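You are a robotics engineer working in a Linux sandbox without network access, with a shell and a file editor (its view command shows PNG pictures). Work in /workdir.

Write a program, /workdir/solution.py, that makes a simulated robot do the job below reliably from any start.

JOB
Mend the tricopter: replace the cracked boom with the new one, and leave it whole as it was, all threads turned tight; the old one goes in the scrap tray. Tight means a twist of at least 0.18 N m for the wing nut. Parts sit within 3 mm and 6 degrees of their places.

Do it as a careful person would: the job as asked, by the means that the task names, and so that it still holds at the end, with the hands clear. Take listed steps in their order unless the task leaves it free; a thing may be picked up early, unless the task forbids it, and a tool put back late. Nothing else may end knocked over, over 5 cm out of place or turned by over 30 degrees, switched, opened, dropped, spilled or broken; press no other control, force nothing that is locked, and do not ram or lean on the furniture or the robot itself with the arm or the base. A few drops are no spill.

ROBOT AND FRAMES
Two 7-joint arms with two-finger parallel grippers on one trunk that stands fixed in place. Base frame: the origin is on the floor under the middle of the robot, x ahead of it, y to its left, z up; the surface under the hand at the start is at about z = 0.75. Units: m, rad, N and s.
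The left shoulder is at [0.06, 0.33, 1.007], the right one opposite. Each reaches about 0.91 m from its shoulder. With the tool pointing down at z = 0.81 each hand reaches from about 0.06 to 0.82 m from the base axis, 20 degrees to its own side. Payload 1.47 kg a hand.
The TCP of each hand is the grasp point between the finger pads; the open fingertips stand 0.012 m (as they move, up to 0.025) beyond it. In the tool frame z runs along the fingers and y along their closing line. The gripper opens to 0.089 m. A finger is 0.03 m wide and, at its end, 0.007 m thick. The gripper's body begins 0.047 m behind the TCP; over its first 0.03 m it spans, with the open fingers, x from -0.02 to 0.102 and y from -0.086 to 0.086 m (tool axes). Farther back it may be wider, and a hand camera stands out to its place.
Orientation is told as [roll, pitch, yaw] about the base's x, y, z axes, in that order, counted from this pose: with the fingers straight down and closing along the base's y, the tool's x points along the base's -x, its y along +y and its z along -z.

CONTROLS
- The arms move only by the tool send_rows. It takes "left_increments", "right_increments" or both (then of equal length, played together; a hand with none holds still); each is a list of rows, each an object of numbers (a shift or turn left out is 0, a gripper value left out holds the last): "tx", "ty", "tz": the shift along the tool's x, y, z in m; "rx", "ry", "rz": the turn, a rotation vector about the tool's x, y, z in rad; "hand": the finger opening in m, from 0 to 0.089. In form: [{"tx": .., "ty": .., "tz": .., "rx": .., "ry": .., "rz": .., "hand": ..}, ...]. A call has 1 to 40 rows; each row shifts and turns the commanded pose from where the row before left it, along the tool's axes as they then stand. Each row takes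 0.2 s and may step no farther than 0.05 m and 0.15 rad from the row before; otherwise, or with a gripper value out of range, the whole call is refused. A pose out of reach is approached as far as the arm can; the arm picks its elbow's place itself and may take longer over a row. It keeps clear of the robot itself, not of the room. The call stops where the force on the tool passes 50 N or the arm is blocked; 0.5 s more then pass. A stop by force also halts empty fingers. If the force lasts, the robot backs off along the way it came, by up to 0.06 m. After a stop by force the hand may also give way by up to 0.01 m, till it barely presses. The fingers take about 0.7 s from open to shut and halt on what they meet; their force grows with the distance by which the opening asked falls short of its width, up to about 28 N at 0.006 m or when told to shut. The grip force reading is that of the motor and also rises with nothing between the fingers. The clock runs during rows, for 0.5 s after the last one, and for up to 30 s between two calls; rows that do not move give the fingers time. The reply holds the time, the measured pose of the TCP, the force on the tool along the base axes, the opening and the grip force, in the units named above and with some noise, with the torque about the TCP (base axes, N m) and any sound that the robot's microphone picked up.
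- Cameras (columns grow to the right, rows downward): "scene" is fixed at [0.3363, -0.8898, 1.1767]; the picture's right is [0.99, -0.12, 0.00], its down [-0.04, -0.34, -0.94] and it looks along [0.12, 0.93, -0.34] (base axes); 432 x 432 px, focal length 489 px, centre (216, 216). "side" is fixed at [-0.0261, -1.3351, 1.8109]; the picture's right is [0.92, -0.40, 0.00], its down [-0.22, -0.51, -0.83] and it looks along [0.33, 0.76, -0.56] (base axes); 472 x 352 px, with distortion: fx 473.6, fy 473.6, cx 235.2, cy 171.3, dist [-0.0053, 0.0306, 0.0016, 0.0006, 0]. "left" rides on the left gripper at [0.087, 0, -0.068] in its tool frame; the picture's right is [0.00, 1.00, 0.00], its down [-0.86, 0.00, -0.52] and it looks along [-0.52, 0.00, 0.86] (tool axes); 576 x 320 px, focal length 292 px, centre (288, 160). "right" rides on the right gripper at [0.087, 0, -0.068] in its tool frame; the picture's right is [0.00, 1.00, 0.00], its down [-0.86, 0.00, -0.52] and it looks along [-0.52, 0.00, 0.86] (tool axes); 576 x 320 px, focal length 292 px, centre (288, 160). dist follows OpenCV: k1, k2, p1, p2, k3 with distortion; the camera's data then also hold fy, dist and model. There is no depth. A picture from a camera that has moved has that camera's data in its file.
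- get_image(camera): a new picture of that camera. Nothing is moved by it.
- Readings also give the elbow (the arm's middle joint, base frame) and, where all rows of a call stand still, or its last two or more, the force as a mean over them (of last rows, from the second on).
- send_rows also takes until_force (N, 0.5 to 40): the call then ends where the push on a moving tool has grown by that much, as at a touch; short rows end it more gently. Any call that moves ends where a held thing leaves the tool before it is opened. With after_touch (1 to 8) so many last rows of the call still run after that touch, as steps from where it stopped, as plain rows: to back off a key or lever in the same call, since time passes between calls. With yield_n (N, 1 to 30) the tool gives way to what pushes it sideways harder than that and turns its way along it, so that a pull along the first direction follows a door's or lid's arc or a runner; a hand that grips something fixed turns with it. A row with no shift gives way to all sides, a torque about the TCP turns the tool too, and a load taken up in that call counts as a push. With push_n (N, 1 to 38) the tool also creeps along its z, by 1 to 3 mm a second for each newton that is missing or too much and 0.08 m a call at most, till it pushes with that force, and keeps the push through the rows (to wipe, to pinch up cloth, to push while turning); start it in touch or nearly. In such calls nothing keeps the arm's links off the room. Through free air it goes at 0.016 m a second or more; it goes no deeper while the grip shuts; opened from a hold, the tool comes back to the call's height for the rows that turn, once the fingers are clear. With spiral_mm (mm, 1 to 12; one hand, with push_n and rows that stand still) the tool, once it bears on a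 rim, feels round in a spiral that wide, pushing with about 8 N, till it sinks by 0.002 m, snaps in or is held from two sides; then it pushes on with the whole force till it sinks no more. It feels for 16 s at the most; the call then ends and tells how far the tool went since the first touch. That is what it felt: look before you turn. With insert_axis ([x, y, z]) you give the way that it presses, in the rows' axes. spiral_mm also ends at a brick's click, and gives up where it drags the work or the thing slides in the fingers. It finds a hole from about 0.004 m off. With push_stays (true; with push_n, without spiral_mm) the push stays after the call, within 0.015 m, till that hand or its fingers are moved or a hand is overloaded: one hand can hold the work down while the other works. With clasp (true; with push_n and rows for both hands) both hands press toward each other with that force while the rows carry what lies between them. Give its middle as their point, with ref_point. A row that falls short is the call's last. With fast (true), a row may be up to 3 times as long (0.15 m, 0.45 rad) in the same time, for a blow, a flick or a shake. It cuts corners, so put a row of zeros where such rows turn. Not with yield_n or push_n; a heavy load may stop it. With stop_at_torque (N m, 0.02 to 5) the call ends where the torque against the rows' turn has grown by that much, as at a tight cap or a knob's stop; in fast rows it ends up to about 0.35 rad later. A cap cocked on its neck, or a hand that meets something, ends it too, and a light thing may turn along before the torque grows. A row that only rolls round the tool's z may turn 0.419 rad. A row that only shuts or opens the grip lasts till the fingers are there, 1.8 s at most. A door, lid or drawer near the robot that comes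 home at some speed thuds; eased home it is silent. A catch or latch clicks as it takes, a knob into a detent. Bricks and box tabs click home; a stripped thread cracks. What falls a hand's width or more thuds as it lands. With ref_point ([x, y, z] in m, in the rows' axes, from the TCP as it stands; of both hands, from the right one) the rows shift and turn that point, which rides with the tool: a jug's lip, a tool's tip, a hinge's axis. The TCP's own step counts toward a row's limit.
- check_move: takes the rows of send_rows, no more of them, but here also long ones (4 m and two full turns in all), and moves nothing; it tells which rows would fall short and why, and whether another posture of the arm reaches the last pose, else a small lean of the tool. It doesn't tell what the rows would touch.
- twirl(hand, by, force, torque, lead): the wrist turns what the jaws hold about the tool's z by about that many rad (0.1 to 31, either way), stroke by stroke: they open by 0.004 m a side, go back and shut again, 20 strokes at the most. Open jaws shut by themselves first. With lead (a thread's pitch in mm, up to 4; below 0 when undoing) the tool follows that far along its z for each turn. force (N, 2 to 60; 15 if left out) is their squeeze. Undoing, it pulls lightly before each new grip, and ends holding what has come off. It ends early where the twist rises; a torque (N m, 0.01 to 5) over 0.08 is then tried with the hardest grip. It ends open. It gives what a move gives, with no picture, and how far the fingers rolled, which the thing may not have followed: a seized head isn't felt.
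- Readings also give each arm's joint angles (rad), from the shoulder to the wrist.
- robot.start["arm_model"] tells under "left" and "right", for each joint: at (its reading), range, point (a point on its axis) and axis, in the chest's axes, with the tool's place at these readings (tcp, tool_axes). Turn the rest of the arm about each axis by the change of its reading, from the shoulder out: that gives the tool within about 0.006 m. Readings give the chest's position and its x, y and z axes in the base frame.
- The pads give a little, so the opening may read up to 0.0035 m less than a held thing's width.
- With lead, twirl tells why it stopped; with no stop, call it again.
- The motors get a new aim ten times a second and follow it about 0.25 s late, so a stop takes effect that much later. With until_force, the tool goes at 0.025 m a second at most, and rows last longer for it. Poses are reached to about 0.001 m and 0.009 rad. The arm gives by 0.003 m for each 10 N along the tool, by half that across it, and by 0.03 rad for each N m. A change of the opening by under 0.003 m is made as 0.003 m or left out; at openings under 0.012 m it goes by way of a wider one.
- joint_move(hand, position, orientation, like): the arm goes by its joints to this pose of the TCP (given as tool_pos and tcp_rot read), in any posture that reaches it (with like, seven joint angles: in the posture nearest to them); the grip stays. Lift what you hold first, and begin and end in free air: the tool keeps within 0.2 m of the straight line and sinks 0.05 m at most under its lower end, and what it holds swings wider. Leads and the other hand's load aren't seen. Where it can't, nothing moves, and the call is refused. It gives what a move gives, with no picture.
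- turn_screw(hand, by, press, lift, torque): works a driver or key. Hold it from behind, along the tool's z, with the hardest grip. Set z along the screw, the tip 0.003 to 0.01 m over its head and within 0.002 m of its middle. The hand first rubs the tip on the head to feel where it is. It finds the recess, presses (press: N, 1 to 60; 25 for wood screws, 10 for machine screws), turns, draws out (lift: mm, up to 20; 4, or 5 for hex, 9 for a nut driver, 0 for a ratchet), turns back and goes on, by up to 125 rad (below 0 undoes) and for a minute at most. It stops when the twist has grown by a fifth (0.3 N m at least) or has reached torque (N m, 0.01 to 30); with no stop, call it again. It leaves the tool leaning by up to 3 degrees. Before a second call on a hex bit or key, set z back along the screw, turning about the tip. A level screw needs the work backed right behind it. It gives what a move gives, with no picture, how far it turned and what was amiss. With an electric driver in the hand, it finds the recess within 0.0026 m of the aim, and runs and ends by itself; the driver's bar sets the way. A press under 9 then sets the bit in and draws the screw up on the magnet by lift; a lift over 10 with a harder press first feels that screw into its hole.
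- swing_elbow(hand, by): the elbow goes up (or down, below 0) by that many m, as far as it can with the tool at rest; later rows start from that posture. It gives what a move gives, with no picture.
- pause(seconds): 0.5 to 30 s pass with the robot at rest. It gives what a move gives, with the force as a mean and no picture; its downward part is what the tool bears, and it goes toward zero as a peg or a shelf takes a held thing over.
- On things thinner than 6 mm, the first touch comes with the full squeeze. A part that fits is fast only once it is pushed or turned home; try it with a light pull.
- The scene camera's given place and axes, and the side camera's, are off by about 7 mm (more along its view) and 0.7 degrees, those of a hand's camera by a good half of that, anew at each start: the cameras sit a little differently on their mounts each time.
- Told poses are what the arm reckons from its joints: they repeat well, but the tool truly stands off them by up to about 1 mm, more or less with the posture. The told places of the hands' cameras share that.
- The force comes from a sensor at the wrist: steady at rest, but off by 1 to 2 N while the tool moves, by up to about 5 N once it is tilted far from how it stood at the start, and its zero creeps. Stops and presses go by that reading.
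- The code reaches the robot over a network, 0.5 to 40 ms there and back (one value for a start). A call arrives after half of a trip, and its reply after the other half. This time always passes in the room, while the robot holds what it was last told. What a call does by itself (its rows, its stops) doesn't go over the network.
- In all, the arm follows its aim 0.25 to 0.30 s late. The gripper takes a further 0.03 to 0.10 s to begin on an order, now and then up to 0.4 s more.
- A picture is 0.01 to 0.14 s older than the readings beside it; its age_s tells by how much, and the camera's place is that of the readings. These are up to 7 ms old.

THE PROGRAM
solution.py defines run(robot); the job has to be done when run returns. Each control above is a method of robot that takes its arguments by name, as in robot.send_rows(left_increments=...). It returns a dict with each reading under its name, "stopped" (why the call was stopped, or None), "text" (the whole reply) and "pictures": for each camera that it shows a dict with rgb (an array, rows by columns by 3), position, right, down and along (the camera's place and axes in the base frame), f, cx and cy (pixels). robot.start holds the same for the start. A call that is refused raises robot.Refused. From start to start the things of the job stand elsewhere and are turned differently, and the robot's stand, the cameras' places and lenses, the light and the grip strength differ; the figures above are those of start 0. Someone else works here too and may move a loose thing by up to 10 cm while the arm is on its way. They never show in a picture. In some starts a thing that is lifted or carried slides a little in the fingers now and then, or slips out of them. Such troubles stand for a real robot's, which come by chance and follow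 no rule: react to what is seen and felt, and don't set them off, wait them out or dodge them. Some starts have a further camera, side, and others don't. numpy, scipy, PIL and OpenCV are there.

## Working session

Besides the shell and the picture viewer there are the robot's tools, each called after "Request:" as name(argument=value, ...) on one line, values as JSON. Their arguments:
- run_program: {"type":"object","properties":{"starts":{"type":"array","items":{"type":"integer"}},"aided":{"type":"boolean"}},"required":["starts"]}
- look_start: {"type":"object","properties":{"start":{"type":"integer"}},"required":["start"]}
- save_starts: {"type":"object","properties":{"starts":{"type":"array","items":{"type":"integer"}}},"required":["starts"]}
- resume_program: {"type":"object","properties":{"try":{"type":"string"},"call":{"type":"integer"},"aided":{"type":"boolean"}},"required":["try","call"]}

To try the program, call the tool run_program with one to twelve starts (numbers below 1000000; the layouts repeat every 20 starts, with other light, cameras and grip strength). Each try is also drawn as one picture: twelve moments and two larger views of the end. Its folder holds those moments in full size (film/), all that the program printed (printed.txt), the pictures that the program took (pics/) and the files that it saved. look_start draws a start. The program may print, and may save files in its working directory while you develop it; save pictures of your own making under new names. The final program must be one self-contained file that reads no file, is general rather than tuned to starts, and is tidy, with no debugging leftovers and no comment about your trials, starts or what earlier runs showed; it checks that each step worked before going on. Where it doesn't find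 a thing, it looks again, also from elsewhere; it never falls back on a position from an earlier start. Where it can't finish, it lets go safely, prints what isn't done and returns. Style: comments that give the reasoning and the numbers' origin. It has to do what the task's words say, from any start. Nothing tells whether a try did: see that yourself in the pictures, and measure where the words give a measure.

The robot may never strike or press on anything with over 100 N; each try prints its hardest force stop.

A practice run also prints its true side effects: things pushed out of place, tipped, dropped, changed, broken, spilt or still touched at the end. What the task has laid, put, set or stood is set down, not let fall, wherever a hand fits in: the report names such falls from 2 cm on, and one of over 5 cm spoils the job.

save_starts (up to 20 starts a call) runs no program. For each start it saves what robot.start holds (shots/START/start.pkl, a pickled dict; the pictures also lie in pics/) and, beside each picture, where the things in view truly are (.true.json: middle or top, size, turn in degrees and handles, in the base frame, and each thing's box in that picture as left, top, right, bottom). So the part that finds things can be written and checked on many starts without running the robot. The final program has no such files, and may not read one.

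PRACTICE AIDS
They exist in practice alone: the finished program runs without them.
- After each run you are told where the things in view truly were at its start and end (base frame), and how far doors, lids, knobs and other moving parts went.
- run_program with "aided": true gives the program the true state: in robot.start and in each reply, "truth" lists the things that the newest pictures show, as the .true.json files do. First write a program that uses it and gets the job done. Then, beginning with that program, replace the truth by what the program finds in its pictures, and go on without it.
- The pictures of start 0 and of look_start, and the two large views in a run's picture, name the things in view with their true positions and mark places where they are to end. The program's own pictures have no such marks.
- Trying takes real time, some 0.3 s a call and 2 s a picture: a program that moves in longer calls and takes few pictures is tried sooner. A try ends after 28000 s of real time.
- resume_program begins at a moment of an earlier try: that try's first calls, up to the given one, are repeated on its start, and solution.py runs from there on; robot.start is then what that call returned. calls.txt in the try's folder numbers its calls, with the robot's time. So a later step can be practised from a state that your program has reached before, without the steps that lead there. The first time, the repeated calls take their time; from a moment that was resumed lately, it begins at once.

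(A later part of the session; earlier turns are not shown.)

```bash
cd /workdir && wc -l see.py arm.py job.py dev.py inj.py build.sh && cat build.sh && cat see.py
```

```text
  869 see.py
  206 arm.py
  910 job.py
   67 dev.py
   26 inj.py
    4 build.sh
 2082 total
#!/bin/bash
cd /workdir; cat see.py arm.py job.py > solution.py
for f in "$@"; do cat $f >> solution.py; done
python3 -m py_compile solution.py && python3 -m pyflakes solution.py 2>/dev/null; wc -l solution.py
"""Mend the tricopter: swap its cracked boom for the new one.

The three booms sit with a pin each in the hub, under a clamp disc that a wing nut holds down on a stud. So the
order is: nut off, disc off, cracked boom into the scrap tray, new boom in, disc on, nut on and tight.

All places come from the two hand cameras. They give no depth, but the table's height is felt first and the parts'
shapes are known, so a part's outline in one picture fixes its pose. Each part is looked at again just before it is
gripped, and each step is checked by sight or by feel. A step that goes wrong is begun again from what is then seen.

Units are m, rad and N. Sections: frames, the parts, pictures, finding each part, the arms, the job.
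"""
import math
from collections import namedtuple

import cv2
import numpy as np
from scipy import ndimage
from scipy.optimize import least_squares
from scipy.spatial.transform import Rotation

# ================================================================ frames
# A pose is a 4 x 4 matrix in the base frame. A hand's pose follows the robot's roll, pitch and yaw: its z points
# up, against the fingers, its y along their closing line and its x the way that its camera looks.

FLIP = np.diag([-1.0, 1.0, -1.0])       # from a hand's axes to the tool axes that rows are given in
UP = np.array([0.0, 0.0, 1.0])
THIRD = 2 * math.pi / 3


def wrap(angle, period=2 * math.pi):
    return (angle + period / 2) % period - period / 2


def heading(yaw):
    return np.array([math.cos(yaw), math.sin(yaw), 0.0])


def at(p, z):
    """The point over or under p at height z."""
    return np.array([p[0], p[1], z], float)


def apart(a, b):
    """Distance as seen from above."""
    return math.hypot(a[0] - b[0], a[1] - b[1])


def frame(p, yaw=0.0, pitch=0.0, roll=0.0):
    T = np.eye(4)
    T[:3, :3] = Rotation.from_euler('xyz', [roll, pitch, yaw]).as_matrix()
    T[:3, 3] = p
    return T


def turned(yaw):
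    return frame((0, 0, 0), yaw)


def place(T, points):
    return np.asarray(points, float) @ T[:3, :3].T + T[:3, 3]


def origin(T):
    return T[:3, 3].copy()


def yaw_of(T):
    return math.atan2(T[1, 0], T[0, 0])


def angles(T):
    """Roll, pitch and yaw."""
    return Rotation.from_matrix(T[:3, :3]).as_euler('xyz')


def upright(T):
    return T[2, 2] > 0.9


def inverted(T):
    return T[2, 2] < -0.9


def shifted(T, shift):
    return frame(shift) @ T


def raised(T, z):
    return shifted(T, (z - T[2, 3]) * UP)


def relative(A, B):
    return np.linalg.inv(A) @ B


def turn_between(A, B):
    return Rotation.from_matrix(relative(A, B)[:3, :3]).magnitude()


def nudged(T, x):
    """T shifted over the table by x[0], x[1] and turned about the vertical by x[2]."""
    c, s = math.cos(x[2]), math.sin(x[2])
    N = T.copy()
    N[:2, :3] = np.array([[c, -s], [s, c]]) @ T[:2, :3]
    N[:2, 3] += x[:2]
    return N


def box(xs, ys, zs):
    return np.array([(x, y, z) for x in xs for y in ys for z in zs], float)


def ring(radius, z, n, x=0.0, phase=0.0):
    a = phase + np.arange(n) * 2 * math.pi / n
    return np.stack([x + radius * np.cos(a), radius * np.sin(a), np.full(n, float(z))], 1)


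def drum(radius, zs, n=16, x=0.0, phase=0.0):
    return np.vstack([ring(radius, z, n, x, phase) for z in zs])


def prism(base, shift):
    """Faces of a convex polygon drawn out along shift, each as (corners, outward normal); the two ends first."""
    sides = [np.array([a, b, b + shift, a + shift]) for a, b in zip(base, np.roll(base, -1, 0))]
    middle, faces = base.mean(0) + shift / 2, []
    for face in (base, base + shift, *sides):
        normal = np.cross(face[1] - face[0], face[2] - face[1])
        faces.append((face, normal * np.sign(normal @ (face[0] - middle)) / np.linalg.norm(normal)))
    return faces


# ================================================================ the parts
# The numbers here are the kit's dimensions. A part is a few convex pieces, each given by its corners in the part's
# own frame, whose origin lies in the plane that the part stands on.

# The hub is a dark hexagonal plate with the stud in its middle and guide walls round three seats. Its x axis runs
# along the cracked boom's seat; the purple battery sticks out 60 degrees clockwise of that.
DISC_Z, NUT_Z, STUD_Z = 0.018, 0.030, 0.038         # undersides of the fitted disc and nut, and the stud's top
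PITCH = 0.001                                       # of the M6 stud
PIN_R = 0.021                                       # from the stud to each boom's pin
PLATE = drum(0.050, (0.0, 0.006), 6, phase=math.pi / 6)
BATTERY = place(turned(-THIRD / 2), box((0.046, 0.1), (-0.02, 0.02), (0.0, 0.032)))
BATTERY_TOP = place(turned(-THIRD / 2), box(np.arange(0.05, 0.1, 0.004), (-0.01, 0, 0.01), (0.028,)))
GUIDES = [place(turned(k * THIRD), box((0.012, 0.05), (-0.01, 0.01), (0.0, 0.013))) for k in range(3)]
HUB = [PLATE, BATTERY, drum(0.004, (0.0, STUD_Z), 8), *GUIDES]

# A boom is a wooden stick, 12 mm square, that stands on its pin (the origin) and on a foot under the motor. The
# pin's head shows on top as a rivet. From above, the stick's outer end is hidden by black wiring and the motor.
WOOD = box((-0.009, 0.074), (-0.006, 0.006), (0.006, 0.018))
TAIL = box((0.074, 0.125), (-0.006, 0.006), (0.006, 0.018))
NECK = box((0.074, 0.099), (-0.006, 0.006), (0.006, 0.022))
MOTOR = drum(0.014, (0.019, 0.038), 12, x=0.111)
FOOT = box((0.099, 0.123), (-0.017, 0.017), (0.0, 0.006))
BOOM = (WOOD, NECK, MOTOR, FOOT)
RIVET = np.array([0.0, 0.0, 0.018])

# The clamp disc is orange, with six dark dots on either face.
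DISC = drum(0.0275, (0.0, 0.012))
DOTS = ring(0.0198, 0.012, 6)

# The wing nut is bright steel: a round body and two flat wings in its x-z plane, 35 mm from tip to tip.
WING = np.array([(7, -2, 3.5), (12.5, -2, 7), (17.6, -2, 13), (17.6, -2, 19.5), (14, -2, 22), (10, -2, 20),
                 (6.7, -2, 12.5)]) / 1000
NUT_SOLIDS = [prism(ring(0.0083, 0, 12), 0.0115 * UP)] + \
    [prism(WING * (side, 1, 1), np.array([0, 0.004, 0])) for side in (-1, 1)]
NUT = np.vstack([face for solid in NUT_SOLIDS for face, _ in solid[:2]])

# The scrap tray is red.
TRAY_FLOOR = 0.004
TRAY = box((-0.1, 0.1), (-0.05, 0.05), (0.0, 0.03))
TRAY_WALLS = [box((-0.1, 0.1), (0.046 * s, 0.05 * s), (0.0, 0.03)) for s in (-1, 1)] + \
    [box((0.096 * s, 0.1 * s), (-0.05, 0.05), (0.0, 0.03)) for s in (-1, 1)]


def seat(hub, k=0):
    """Pose of a boom that sits in the hub's seat k."""
    return hub @ turned(k * THIRD) @ frame((PIN_R, 0, 0))


def stick(first, last):
    """Points along the top of a boom's stick."""
    return np.linspace((first, 0, 0.017), (last, 0, 0.017), 30)


def lying_boom(side):
    """A boom on its side rests on its inner end, the foot's edge and the motor: rolled 95 degrees, pitched 5."""
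    return frame((0, 0, 0.006), 0, -0.085) @ frame((0, 0, 0), roll=side * 1.66) @ frame((0, 0, -0.012))


def standing_nuts(p):
    return [frame(p, yaw) for yaw in np.arange(12) * math.pi / 12]


def inverted_nuts(p):
    """The wings' tops are flat enough for the nut to stand on them."""
    return [T @ frame((0, 0, 0.022), roll=math.pi) for T in standing_nuts(p)]


def lying_nuts(p):
    """A fallen nut lies on its body, level or rolled 20 degrees onto a wing, or tips to 120 degrees onto both."""
    on_side = frame((0, -0.011, 0.008), roll=-math.pi / 2)
    rests = [on_side @ turned(roll) for roll in (0, 0.35, -0.35)] + [frame((0, -0.011, 0.013), roll=-2.11)]
    return [frame(p, yaw) @ rest for yaw in np.arange(18) * math.pi / 9 for rest in rests]


def fingertip(gap):
    """How far the fingertips stand beyond the TCP. They move on an arc: 12 mm when open, 25 mm when nearly shut."""
    swing = 0.0355 - (0.089 - gap) / 2
    return math.sqrt(0.055 ** 2 - swing ** 2) - 0.030


# ================================================================ pictures

# A hand camera's place and axes (right, down, along) in the tool frame, from the robot's description.
CAMERA_PLACE = np.array([0.087, 0.0, -0.068])
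CAMERA_AXES = np.array([[0.0, 1.0, 0.0], [-0.8559, 0.0, -0.5172], [-0.5172, 0.0, 0.8559]]).T
CLIPPED = 249       # with the grain, a channel this near to 255 is overexposed

# A plan of all that the two arms reach, in cells of 5 mm.
CELL = 0.005
GRID = np.stack(np.meshgrid(np.arange(0.1, 1.05, CELL), np.arange(-0.8, 0.7, CELL), [0.0], indexing='ij'), -1)[:, :, 0]


def distances(a, b=None):
    """For each cell of the plan, the distance to the point a, or to the line from a to b."""
    offset = GRID - at(a, 0)
    if b is not None:
        way = at(b - a, 0)
        offset = offset - np.clip(offset @ way / max(way @ way, 1e-9), 0, 1)[..., None] * way
    return np.linalg.norm(offset, axis=2)


def depth(mask):
    """For each cell of the plan, how far it lies inside the mask."""
    return cv2.distanceTransform(np.pad(mask, 1).astype(np.uint8), cv2.DIST_L2, 5)[1:-1, 1:-1] * CELL


def morph(mask, kind, size):
    return cv2.morphologyEx(mask.astype(np.uint8), kind, np.ones((size, size))) > 0


def blobs(mask, least):
    """Pixels of each connected patch that has at least so many."""
    n, labels, stats, _ = cv2.connectedComponentsWithStats(mask.astype(np.uint8))
    return [np.argwhere(labels == i)[:, ::-1] for i in range(1, n) if stats[i, cv2.CC_STAT_AREA] >= least]


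def local_mean(layer, mask, sigma, default):
    """Mean of the masked pixels round each pixel; the default where there are none. Done at 1/8 size for speed."""
    def spread(a):
        small = cv2.resize(np.float32(a), None, fx=0.125, fy=0.125, interpolation=cv2.INTER_AREA)
        return cv2.resize(cv2.GaussianBlur(small, (0, 0), sigma / 8), layer.shape[::-1])
    return (spread(layer * mask) + 0.01 * default) / (spread(mask) + 0.01)


class View:
    """One picture of a hand camera: its geometry, and its pixels sorted by colour into masks."""

    def __init__(self, picture, mount, gap):
        self.f = picture['f']
        self.centre = np.array([picture['cx'], picture['cy']])
        self.told = np.array(picture['position']), np.array([picture[k] for k in ('right', 'down', 'along')]).T
        self.remount(mount)
        rgb = np.array(picture['rgb'], np.float32)
        self.open = ~self.fingers(gap, rgb.shape[:2])
        blown = rgb[..., 0] >= CLIPPED
        self.glare = blown & (rgb[..., 1] >= CLIPPED)
        self.norm, self.washed_out = self.balance(rgb, blown)
        self.classify(blown)

    def remount(self, mount):
        """Correct the told camera by the shift and the turn (three numbers each) with which it sits on its mount."""
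        p, axes = self.told
        self.eye = p + axes @ mount[:3]
        self.axes = axes @ Rotation.from_rotvec(mount[3:]).as_matrix()

    def fingers(self, gap, shape):
        """Mask of the hand's own fingers: a slim tip and a thicker root each, with 3 mm to spare."""
        mask = np.zeros(shape, np.uint8)
        inner, tip = gap / 2 - 0.003, fingertip(gap)
        for s in (-1, 1):
            for part in (box((-0.018, 0.018), (s * inner, s * (inner + 0.021)), (-0.04, tip + 0.003)),
                         box((-0.018, 0.018), (s * inner, s * (inner + 0.036)), (-0.045, tip - 0.03))):
                q = (part - CAMERA_PLACE) @ CAMERA_AXES
                uv = self.centre + self.f * q[:, :2] / q[:, 2:]
                cv2.fillConvexPoly(mask, cv2.convexHull(uv.astype(np.int32)), 1)
        return mask > 0

    def balance(self, rgb, blown):
        """Take out the colour cast and the uneven light, with the green table top as the grey card.

        The table comes out as (0.83, 1, 0.92), which leaves steel and paper about neutral. Also gives the share
        of the picture in which the light is too strong for colours to be told apart.
        """
        r, g, b = rgb.transpose(2, 0, 1)
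        greenish = (g > r) & (g > 1.05 * b) & (g > 50) & (g < CLIPPED)
        tint = np.float32([0.87, 1.0, 0.81])            # the table's green under a lamp, if too little of it shows
        if greenish.sum() > 2000:
            tint = np.median(rgb[greenish] / g[greenish, None], 0)
        # On the table, green clips first; it is restored from red.
        g[:] = np.where((g >= CLIPPED) & ~blown, np.maximum(g, r / tint[0]), g)
        cloth = (abs(r - tint[0] * g) < 0.06 * g) & (abs(b - tint[2] * g) < 0.06 * g) & (g > 50) & self.open
        light = local_mean(g, cloth, 40, np.median(g[cloth]) if cloth.any() else 155)
        norm = rgb / (light[..., None] * tint * np.float32([1.2, 1.0, 1.09]))
        return norm, np.mean(light * tint[0] > 0.85 * CLIPPED)

    def classify(self, blown):
        """Sort the pixels. Each limit lies about midway between the two materials that it parts.

        Tray, disc and wood are all warm colours and differ in hue, which runs from 0 (red) to 1 (yellow).
        Where red is clipped, a colour reads yellower and paler than it is, so the limits are wider there.
        """
        r, g, b = cv2.GaussianBlur(self.norm, (0, 0), 0.7).transpose(2, 0, 1) + 0.01
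        yellowish = blown & (b < 0.85 * g)
        r = np.where(blown, np.maximum(r, g), r)
        sat, hue = (r - b) / r, (g - b) / np.maximum(r - b, 1e-3)
        green = (g - r) / np.maximum(g, 0.3) / 0.167    # 1 on the table, in shadow too, and 0 on grey
        self.table = (green > 0.55) & (abs(b / g - 0.917) < 0.1) & (g > 0.33)
        vivid = (r - b > 0.1) | yellowish
        self.wood = (vivid & (sat > 0.2) & (hue > 0.46) & (hue < 0.95)) | (yellowish & (g > 0.9))
        self.red = vivid & ((sat > 0.42) | blown & (sat > 0.25)) & (hue <= 0.04 + 0.2 * sat)
        self.orange = (vivid & (sat > 0.42) & (hue <= 0.46) | yellowish & (g < 1.1)) & ~self.red
        self.purple = (b > 1.35 * g) & (r > 1.1 * g) & (b > 0.3)
        plain = ~(self.table | vivid | self.purple | self.glare) & self.open
        self.dark = plain & (g < 0.6)
        self.pale = plain & (g > 0.45) & (abs(green) < 0.55)
        self.timber = self.wood | self.glare            # lit wood is the first thing to turn white

    def pixels(self, points):
        q = (np.asarray(points) - self.eye) @ self.axes
        return self.centre + self.f * q[..., :2] / np.maximum(q[..., 2:], 0.02)

    def onto(self, uv, z):
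        """Where the rays through these pixels meet the height z."""
        d = (np.asarray(uv, float) - self.centre) / self.f
        d = np.concatenate([d, np.ones_like(d[..., :1])], -1) @ self.axes.T
        return self.eye + d * (z - self.eye[2]) / np.minimum(d[..., 2:], -0.05)

    def sample(self, layer, uv, border=cv2.BORDER_CONSTANT):
        uv = np.asarray(uv, np.float32)
        flat = uv.reshape(-1, uv.shape[-2], 2)
        out = cv2.remap(np.asarray(layer, np.float32), flat[..., 0], flat[..., 1], cv2.INTER_LINEAR, borderMode=border)
< truncated lines 355-612 >
...ked boom wears a band of red tape, which covers a fifth of this stretch of its stick."""
    return view.share(view.red, place(T, stick(0.015, 0.07))) > 0.06


def taken(view, T):
    """Is there a wooden stick in this seat, with table beside it?"""
    flanks = np.vstack([stick(0.04, 0.07) + (0, y, -0.005) for y in (-0.018, 0.018)])
    return view.share(view.timber | view.red | view.pale, place(T, stick(0.03, 0.07))) > 0.5 and \
        view.filled(view.wood, T, [WOOD]) > 0.12 and view.on_table(place(T, flanks)) > 0.3


# ================================================================ finding the hub

def plate_edges(view, T, reach):
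    """Where the plate meets the table, within reach pixels of its outline at pose T.

    Gives points on the plate's rim, the outline's normals there, and the pixels at which the edge was found.
    """
    uv, hull = view.hull(place(T, PLATE))
    points, normals = [np.zeros((0, 3))], [np.zeros((0, 2))]
    for a, b in zip(hull, np.roll(hull, -1)):
        side = uv[b] - uv[a]
        n = int(min(60, np.linalg.norm(side) / 3))
        if n > 2:
            t = (np.arange(1, n - 1)[:, None] + 0.5) / n
            points.append(PLATE[a] + t * (PLATE[b] - PLATE[a]))
            normals.append(np.tile(np.array([side[1], -side[0]]) / np.linalg.norm(side), (len(t), 1)))
    points, normals = np.vstack(points), np.vstack(normals)
    if not len(points):
        return points, normals, normals
    # Along each normal, in half pixels: the edge is the middle of the steepest rise in brightness over 3 px.
    uv = view.pixels(place(T, points))
    s = np.arange(-reach - 3, reach + 3.1, 0.5)
    profile = view.sample(view.norm[..., 1], uv[:, None] + s[:, None] * normals[:, None])
    rise = profile[:, 6:] - profile[:, :-6]
    peak = rise[:, 3:-3].argmax(1) + 3
    top = rise[np.arange(len(rise)), peak]
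    weight = np.clip(rise - 0.6 * top[:, None], 1e-9, None) * (abs(np.arange(rise.shape[1]) - peak[:, None]) <= 4)
    found = uv + (weight @ s[3:-3] / weight.sum(1))[:, None] * normals
    good = (top > 0.1) & (np.abs(found - view.centre) < view.centre - 5).all(1) & \
        (view.sample(view.table, found + 4 * normals) > 0.5) & \
        (view.sample(view.dark | view.pale, found - 3 * normals) > 0.5)
    return points[good], normals[good], found[good]


def fit_hub(view, T):
    """The hub's exact pose from its plate's edges, if it lies within a few mm of T and three sides show; or None."""
    def misses(x):
        return ((view.pixels(place(nudged(T, x), points)) - uv) * normals).sum(1)
    x = np.zeros(3)
    for reach in (6, 3):
        points, normals, uv = plate_edges(view, nudged(T, x), reach)
        x = solve(lambda x: np.r_[misses(x), x / (0.01, 0.01, 0.2)], x)
    on_edge = points[abs(misses(x)) < 1]
    sides = np.round(np.arctan2(on_edge[:, 1], on_edge[:, 0]) / (math.pi / 3)).astype(int) % 6
    if len(on_edge) < 15 or (np.bincount(sides) >= 3).sum() < 3:
        return None
    # The plate looks the same every sixth of a turn; the battery tells if it has been turned that far.
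    sixths = [nudged(T, x) @ turned(k * math.pi / 3) for k in range(6)]
    purple = [view.share(view.purple, place(S, BATTERY_TOP)) for S in sixths]
    return sixths[np.argmax(purple) if max(purple) > purple[0] + 0.15 else 0]


def find_hub(view, z, prior=None):
    """The hub's rough pose, anywhere in the picture, or None: a wide patch with two or three sticks fanning out.

    Which seat is the cracked boom's is told by the red tape, or later on by the prior.
    """
    wood = Evidence(view, 1.0 * (view.timber | view.red) + 0.6 * view.pale - view.table - view.purple)
    plate = Evidence(view, 1.0 * (view.open & ~view.table) - view.table)

    def score(T):
        return plate(place(T, PLATE)) + sum(wood(place(seat(T, k), WOOD)) for k in range(3))
    things = view.plan(view.open & ~(view.table | view.red | view.purple), z + 0.01) > 0.5
    inside = depth(morph(things, cv2.MORPH_CLOSE, 5))
    while inside.max() > 0.028:                         # the plate's middle lies 43 mm from its sides
        middle = at(GRID[np.unravel_index(inside.argmax(), inside.shape)], z)
        inside[distances(middle) < 0.08] = 0
        if view.share(view.table, middle + ring(0.085, 0, 36)) < 0.25:
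            continue
        fits = [climb(score, frame(middle, yaw), (0.008, 0.008, 0.1), 2) for yaw in np.arange(6) * THIRD / 6]
        _, T = climb(score, best_of(fits), (0.002, 0.002, 0.03), 3)
        seats = [k for k in range(3) if taken(view, seat(T, k))]
        if len(seats) < 2 or view.snugness(T, [PLATE] + [place(seat(np.eye(4), k), WOOD) for k in range(3)]) < 0.55:
            continue
        if prior is not None:
            return frame(origin(T), yaw_of(prior) + wrap(yaw_of(T) - yaw_of(prior), THIRD))
        taped = [k for k in seats if cracked(view, seat(T, k))]
        if len(taped) == 1:
            return T @ turned(taped[0] * THIRD)
    return None


# ================================================================ finding the tray

def find_tray(view, z, prior=None):
    """The tray's pose, or None. With a prior a fifth of it is enough: what does not show is left as it was."""
    evidence = Evidence(view, 1.0 * view.red - view.table)

    def score(T):                                       # each mm from the prior has to gain two pixels
        return evidence(place(T, TRAY)) - (0 if prior is None else 2000 * apart(origin(T), origin(prior)))
    seeds = [] if prior is None else [prior]
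    for blob in blobs(view.red, 600):
        middle = view.onto(blob, z + 0.02).mean(0)
        seeds += [frame(at(middle, z), yaw) for yaw in np.arange(4) * math.pi / 4]
    if not seeds:
        return None
    T = best_of(climb(score, T, (0.02, 0.02, 0.2), 5) for T in seeds)
    fits = view.snugness(T, [TRAY], 0.015) > 0.75 and view.filled(view.red, T, [TRAY]) > 0.5
    return T if fits and view.shown(T, [TRAY]) > (0.5 if prior is None else 0.2) else None


# ================================================================ finding the wing nut

def greyness(view):
    """From 0 to 1: how much each pixel looks like steel, being neither green nor warm, or else very bright."""
    r, g, b = view.norm.transpose(2, 0, 1) + 0.01
    grey = np.clip(np.minimum(1.25 - 1.5 * (g - r) / g / 0.167, (0.68 - (r - b) / r) / 0.4), 0, 1)
    bright = np.clip((np.minimum(r * 1.2, b * 1.09) - 1.25) / 0.15, 0, 1)
    return np.maximum(np.maximum(grey * ~view.wood, bright) * ~view.purple, view.glare) * view.open


def nut_picture(view, T, corner, size):
    """Which pixels of a square cut-out the nut would make grey at pose T; drawn at three times the size.

    Steel is a mirror. A face that throws the view up into the room, or onto the nut itself, looks grey. One that
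    throws it down looks as green as the table.
    """
    canvas = np.zeros((3 * size, 3 * size), np.uint8)
    eye = (view.eye - origin(T)) @ T[:3, :3]
    for solid in sorted(NUT_SOLIDS, key=lambda s: -np.linalg.norm(s[0][0].mean(0) - eye)):
        for face, normal in solid:
            ray = face[0] - eye
            if ray @ normal < 0:
                skyward = (ray - 2 * (ray @ normal) * normal) @ T[2, :3] > 0
                inward = normal[0] * face[0, 0] < -0.003 and upright(T)
                uv = (view.pixels(place(T, face)) - corner) * 3 + 1
                cv2.fillConvexPoly(canvas, np.round(uv * 16).astype(np.int32), 255 * int(skyward or inward), shift=4)
    return cv2.resize(canvas, (size, size), interpolation=cv2.INTER_AREA) / 255


def fit_nut(view, grey, seeds):
    """The pose near one of the seeds whose drawing is most like the picture, as (overlap from 0 to 1, pose)."""
    uv = np.vstack([view.pixels(place(T, NUT)) for T in seeds])
    corner, size = np.floor(uv.min(0) - 12).astype(int), min(200, int(np.ptp(uv, axis=0).max()) + 24)
    seen = cv2.warpAffine(grey, np.float32([[1, 0, -corner[0]], [0, 1, -corner[1]]]), (size, size))

    def score(T):                                       # the squared difference, less its constant part
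        drawn = cv2.GaussianBlur(nut_picture(view, T, corner, size), (0, 0), 0.8)
        return float((drawn * (2 * seen - drawn)).sum())
    fits = [climb(score, T, (0.002, 0.002, 0.15), 2) for T in sorted(seeds, key=score)[-max(3, len(seeds) // 12):]]
    _, T = climb(score, best_of(fits), (0.0005, 0.0005, 0.04), 3)
    uv, hull = view.hull(place(T, NUT))
    near = cv2.fillConvexPoly(np.zeros((size, size), np.uint8), (uv[hull] - corner).astype(np.int32), 1)
    drawn = nut_picture(view, T, corner, size)
    either = np.maximum(drawn, seen) * morph(near, cv2.MORPH_DILATE, 7)
    return np.minimum(drawn, seen).sum() / max(1.0, either.sum()), T


def nut_quality(view, z, overlap, T):
    """A fit's overlap, cut down where the rest does not agree: the nut is whole, on bare table and not black.

    If it stands on either end, its dark bore has to show. Of two equally good fits, the upright one wins.
    """
    around = at(place(T, (0, 0, 0.011)), z + 0.01) + ring(0.024, 0, 24)
    faces = [NUT_SOLIDS[0][1][0]] if upright(T) else [solid[0][0] for solid in NUT_SOLIDS]
    if view.share(view.open, place(T, NUT)) < 0.9 or view.on_table(around) < 0.65 or \
            view.filled(view.dark, T, faces) > 0.45:
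        return 0.0
    if upright(T) or inverted(T):
        rings = [place(T, ring(r, 0.0115 * upright(T), 16)) for r in (0.0062, 0.002)]
        rim, bore = (np.median(view.sample(view.norm[..., 1], view.pixels(points))) for points in rings)
        overlap -= 0.17 * (bore > 0.8 * rim) + 0.05 * inverted(T)
    return overlap


def find_nut(view, z, prior, wanted):
    """The nut's pose on the table, in any of its rests: at the prior, or else where wanted(point) holds; or None."""
    grey = greyness(view)

    def rated(seeds):
        overlap, T = fit_nut(view, grey, seeds)
        return nut_quality(view, z, overlap, T), T
    if prior is not None:
        fits = [rated([prior]), rated(inverted_nuts(at(origin(prior), z)))]
        if max(quality for quality, _ in fits) > 0.68:
            return best_of(fits)
    fits = [(0.62, None)]
    for blob in blobs(morph((grey > 0.6) & (view.norm[..., 1] > 0.45), cv2.MORPH_CLOSE, 3), 25):
        points = view.onto(blob, z + 0.012)
        middle = at(np.median(points, 0), z)
        if 0.012 < np.ptp(points, axis=0).max() < 0.05 and wanted(middle) and \
                view.on_table(middle + ring(0.03, 0.01, 24)) > 0.55:
            under_top = at(np.median(view.onto(blob, z + 0.021), 0), z)
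            fits += [rated(standing_nuts(middle)), rated(lying_nuts(middle)), rated(inverted_nuts(under_top))]
    return best_of(fits)


# ================================================================ finding a grip on a part in any pose
# A part that has fallen onto or against something fits none of the poses above. Then four views from all round
# give its rough body, and a pinch is sought for which the fingers find room.

def relief(pieces, points):
    """A height map of the pieces over a level patch of points."""
    step = points[0, 1, 0] - points[0, 0, 0]
    heights = points[..., 2].copy()
    for piece in pieces:
        corners = np.round((piece[:, :2] - points[0, 0, :2]) / step).astype(np.int32)
        covered = cv2.fillConvexPoly(np.zeros(heights.shape, np.uint8), cv2.convexHull(corners), 1)
        heights = np.maximum(heights, covered * piece[:, 2].max())
    return heights


def carve(views, masks, points, floor):
    """The six largest bodies above the floor that fall into the masks of the views, each as a cloud of points.

    A view votes 1 for a point in its mask and 0.75 against one outside, and not at all where it cannot see. It
    takes two votes, or three for a body's core. As all views look down, a body comes out drawn up and down to a
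    peak, so only 12 mm to either side of its widest layer are kept.
    """
    space = points + np.arange(0.003, 0.065, 0.002)[:, None, None, None] * UP
    votes = sum(view.sample(1.0 * mask - 0.75 * (view.open & ~mask), view.pixels(space))
                for view, mask in zip(views, masks))
    labels, _ = ndimage.label((votes > 1.9) & (space[..., 2] > floor + 0.002))
    bodies = []
    for label in np.argsort(-np.bincount(labels.ravel())[1:])[:6] + 1:
        body = labels == label
        body[abs(np.arange(len(body)) - body.sum((1, 2)).argmax()) > 6] = False
        core = body & (votes > 2.9)
        bodies.append(space[core if core.sum() > 0.15 * body.sum() else body])
    return bodies


def sticks_through(bodies, views, masks):
    """For each wooden body, the boom's whole stick that fits all views best, as a cloud of points."""
    whole = box((-0.067, 0.067), (-0.006, 0.006), (-0.006, 0.006))
    evidence = [Evidence(view, 1.2 * mask - 0.2 * view.open - 0.8 * view.table) for view, mask in zip(views, masks)]
    sticks = []
    for spots in (body for body in bodies if len(body) > 100):
        axis = np.linalg.eigh(np.cov(spots[:, :2].T))[1][:, 1]
        _, T = climb(lambda T: sum(weigh(place(T, whole)) for weigh in evidence),
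                     frame(spots.mean(0), math.atan2(axis[1], axis[0])), (0.02, 0.004, 0.004, 0.1, 0.15), 4,
                     lambda T, x: T @ frame(x[:3], *x[3:]))
        if np.median([view.filled(mask, T, [whole]) for view, mask in zip(views, masks)]) > 0.5:
            sticks.append(place(T, box(np.arange(-0.066, 0.067, 0.002), (-0.006, 0.006), (0.0, 0.004))))
    return sticks


def pinch_for(spots, widest, points, floor, play=0.0065):
    """The best pinch on a cloud of points, as (pose of the fingertips, opening), or None.

    The fingers are 30 mm wide and 7 mm thick, get 3 mm of room all round and open by the play on either side.
    Best is a pinch that reaches 8 mm below the part's middle, is narrow and lies near its centre.
    """
    middle, fits = spots.mean(0), [(-np.inf, None)]
    for yaw in np.arange(18) * math.pi / 18:
        axes = turned(yaw)[:3, :2]
        (u, v), (x, y) = ((spots - middle) @ axes).T, np.moveaxis((points - middle) @ axes, -1, 0)
        for along in np.linspace(min(u.min() + 0.014, -0.006), max(u.max() - 0.014, 0.006), 13):
            between = abs(u - along) < 0.015
            if between.mean() < 0.12 or np.ptp(v[between]) > widest:
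                continue
            across, half = (v[between].max() + v[between].min()) / 2, np.ptp(v[between]) / 2
            height, beside = spots[between, 2].mean(), abs(y - across) - half
            swept = (abs(x - along) < 0.018) & (beside > -0.003) & (beside < play + 0.01)
            tips = max(floor[swept].max(initial=0) + 0.002, height - 0.014)
            if tips < height:
                pinch = frame(at(middle + axes @ (along, across), tips), yaw), 2 * (half + play)
                fits.append((min(height - tips, 0.008) - 0.3 * half - 0.1 * abs(along), pinch))
    return best_of(fits)
```

```bash
cd /workdir && cat arm.py
```

```text
# ---------------------------------------------------------------- the arms

class Mishap(Exception):
    """A step went wrong; it can be begun again after a new look."""


class Slip(Mishap):
    pass


ROW_KEYS = ('tx', 'ty', 'tz', 'rx', 'ry', 'rz')
UPPER_ARM, FOREARM = 0.298, 0.351
WRIST_OUT, WRIST_UP = 0.076, 0.247


def corner(a, b, opposite):
    return math.acos(np.clip((a * a + b * b - opposite * opposite) / (2 * a * b), -1, 1))


def angles(T):
    return Rotation.from_matrix(T[:3, :3]).as_euler('xyz')


def turn_between(A, B):
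    return Rotation.from_matrix(relative(A, B)[:3, :3]).magnitude()


class Arm:
    def __init__(self, robot, side):
        self.robot, self.side = robot, side
        self.sign = 1 if side == 'left' else -1
        start = robot.start
        self.shoulder = start['chest position'] + start['arm_model'][side]['point'][0] @ np.array(start['chest axes'])
        self.mount = np.zeros(6)
        self.width = None
        self.resting = side == 'right'
        self.stuck = False
        self.read(start)
        self.aim = self.pose

    def read(self, reply):
        side = self.side
        roll, pitch, yaw = reply[side + '_tcp_rot']
        self.pose = frame(reply[side + '_tool_pos'], yaw, pitch, roll)
        self.force = np.array(reply.get(side + '_mean force', reply[side + '_wrist_force']))
        self.twist = reply[side + '_wrist_torque'][2]
        self.gap = reply[side + '_finger_gap']
        self.joints = reply[side + '_joint angles']
        self.wrist = self.joints[6]

    def look(self):
        views = []
        while not views or (len(views) < 3 and views[-1].washed_out > 0.04):
            views.append(View(self.robot.get_image(camera=self.side)['pictures'][self.side], self.mount, self.gap))
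        return min(views, key=lambda view: view.washed_out)

    def bearing(self, p):
        return math.atan2(p[1] - self.shoulder[1], p[0] - self.shoulder[0])

    def wrist_at(self, p, yaw):
        return wrap(self.sign * (yaw - self.bearing(p)) - math.pi)

    def yaw_for(self, p, wrist):
        return self.bearing(p) + self.sign * (wrist + math.pi)

    def nearest_yaw(self, T, period, wrist):
        wanted = self.yaw_for(origin(T), wrist)
        return wanted + wrap(yaw_of(T) - wanted, period)

    def reach(self, z):
        return WRIST_OUT + math.sqrt((UPPER_ARM + FOREARM) ** 2 - (z + WRIST_UP - self.shoulder[2]) ** 2)

    def in_reach(self, p, spare=0.02):
        out = np.clip(apart(p, self.shoulder), 0.25, self.reach(p[2]) - spare)
        return at(self.shoulder + out * heading(self.bearing(p)), p[2])

    def row(self, shift=(0, 0, 0), turn=(0, 0, 0)):
        shift, turn = np.round(shift, 4), np.round(turn, 4)
        step = frame(shift)
        step[:3, :3] = Rotation.from_rotvec(turn).as_matrix()
        self.aim = self.aim @ step
        return dict(zip(ROW_KEYS, map(float, [*FLIP @ shift, *FLIP @ turn])))

    def line(self, goal, step=0.04, turn=None):
        start, first = origin(self.aim), angles(self.aim)
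        shift, change = origin(goal) - start, wrap(angles(goal) - first)
        change[2] = change[2] if turn is None else turn
        n = max(1, math.ceil(max(np.linalg.norm(shift) / step, np.linalg.norm(change) / 0.14)))
        rows = []
        for t in np.arange(1, n + 1) / n:
            ahead = relative(self.aim, frame(start + t * shift, *(first + t * change)[::-1]))
            rows.append(self.row(origin(ahead), Rotation.from_matrix(ahead[:3, :3]).as_rotvec()))
        return rows

    def spin(self, angle, step=0.4):
        n = math.ceil(abs(angle) / step)
        return [self.row(turn=(0, 0, angle / n)) for _ in range(n)]

    def play(self, rows, **how):
        for i in range(0, len(rows), 40):
            reply = self.robot.send_rows(**{self.side + '_increments': rows[i:i + 40]}, **how)
            self.read(reply)
            if reply['stopped']:
                self.aim = self.pose
                break
        if self.width is not None and self.gap < self.width - 0.003:
            self.width = None
            raise Slip('it slipped out of the fingers')
        return reply['stopped']

    def winding(self, goal):
        short = wrap(yaw_of(goal) - yaw_of(self.aim))
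        swing = self.bearing(origin(goal)) - self.bearing(origin(self.aim))

        def end(turn):
            return abs(self.wrist + self.sign * (turn - swing))
        turns = [short + k * 2 * math.pi for k in (0, -1, 1)]
        if min(map(end, turns)) > 2.6:
            aim = self.aim
            for turn in sorted((t for t in turns if end(t) < 3.7), key=lambda t: end(t) + 0.1 * abs(t)):
                rows, self.aim = self.line(goal, 0.05, turn), aim
                rows = rows if len(rows) <= 40 else None
                if rows and 'every row is in reach' in self.robot.check_move(**{self.side + '_increments': rows})['text']:
                    return turn
        return min(turns, key=end)

    def twisted(self):
        return self.stuck or abs(self.joints[0]) > 1.7 or abs(self.joints[2]) > 1.5 or abs(self.joints[4]) > 1.5

    def lift_elbow(self):
        self.read(self.robot.swing_elbow(hand=self.side, by=0.3))

    def swing(self, goal, lean=0.0):
        p, (roll, pitch, yaw) = origin(goal), angles(goal)
        out, up = apart(p, self.shoulder) - WRIST_OUT, p[2] + WRIST_UP - self.shoulder[2]
        span = math.hypot(out, up)
        shoulder = math.atan2(out, up) - corner(UPPER_ARM, span, FOREARM) - 0.177
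        elbow = 3.54 - corner(UPPER_ARM, FOREARM, span)
        like = [-self.sign * self.bearing(p) - lean, shoulder, lean, elbow, 0, math.pi - shoulder - elbow, self.wrist_at(p, yaw)]
        reply = self.robot.joint_move(hand=self.side, position=p.tolist(), orientation=[roll, pitch, yaw], like=like)
        self.read(reply)
        self.aim, self.stuck = self.pose, False
        if reply['stopped']:
            raise Mishap('the arm was stopped: ' + reply['stopped'])

    def go(self, goal, step=0.04, gap=None, exact=False, **how):
        for _ in range(3):
            far = apart(origin(goal), origin(self.aim)) > 0.08 or turn_between(goal, self.aim) > 0.6
            rows = self.line(goal, step, self.winding(goal))
            if gap is not None:
                rows[0]['hand'] = gap
            stop = self.play(rows, **how)
            if stop:
                raise Mishap('the hand was stopped: ' + stop)
            miss, skew = np.linalg.norm(origin(goal) - origin(self.pose)), turn_between(goal, self.pose)
            if miss > 0.004 or skew > 0.04:
                self.lift_elbow()
                self.aim = self.pose
                continue
            if far:
                self.lift_elbow()
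            if exact and (np.linalg.norm(origin(goal) - origin(self.pose)) > 0.0007 or skew > 0.008):
                self.aim = self.pose
                self.play(self.line(goal))
            return
        self.stuck = True
        raise Mishap('the %s hand cannot reach there' % self.side)

    def rise(self, z, step=0.02):
        if z > self.aim[2, 3] + 0.001:
            self.go(self.by(self.in_reach(at(origin(self.aim), z), 0.003) - origin(self.aim)), step)

    def by(self, shift):
        return shifted(self.aim, shift)

    def lower(self, z, force=3.0, slow=0.012):
        rows = self.line(raised(self.aim, z + slow), 0.005) if self.aim[2, 3] > z + slow + 0.001 else []
        rows += self.line(raised(self.aim, z), 0.001)
        return self.play(rows, until_force=force) is not None

    def rest(self):
        self.play([{}] * 4)
        return self.force

    def shut(self, width):
        self.play([{'hand': max(0.0, width - 0.011)}])
        return self.gap

    def grip(self, width):
        self.shut(width)
        self.confirm(width)

    def confirm(self, width):
        if abs(self.gap - width) > 0.003:
            raise Mishap('the fingers closed on %.0f mm instead of %.0f' % (1000 * self.gap, 1000 * width))
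        self.width = self.gap

    def close_in(self):
        self.play([{'hand': float(gap)} for gap in np.arange(self.gap - 0.0035, 0.013, -0.0035)] + [{'hand': 0.0}])
        return self.gap > 0.002

    def release(self, gap):
        self.width = None
        self.play([{'hand': gap}])
```

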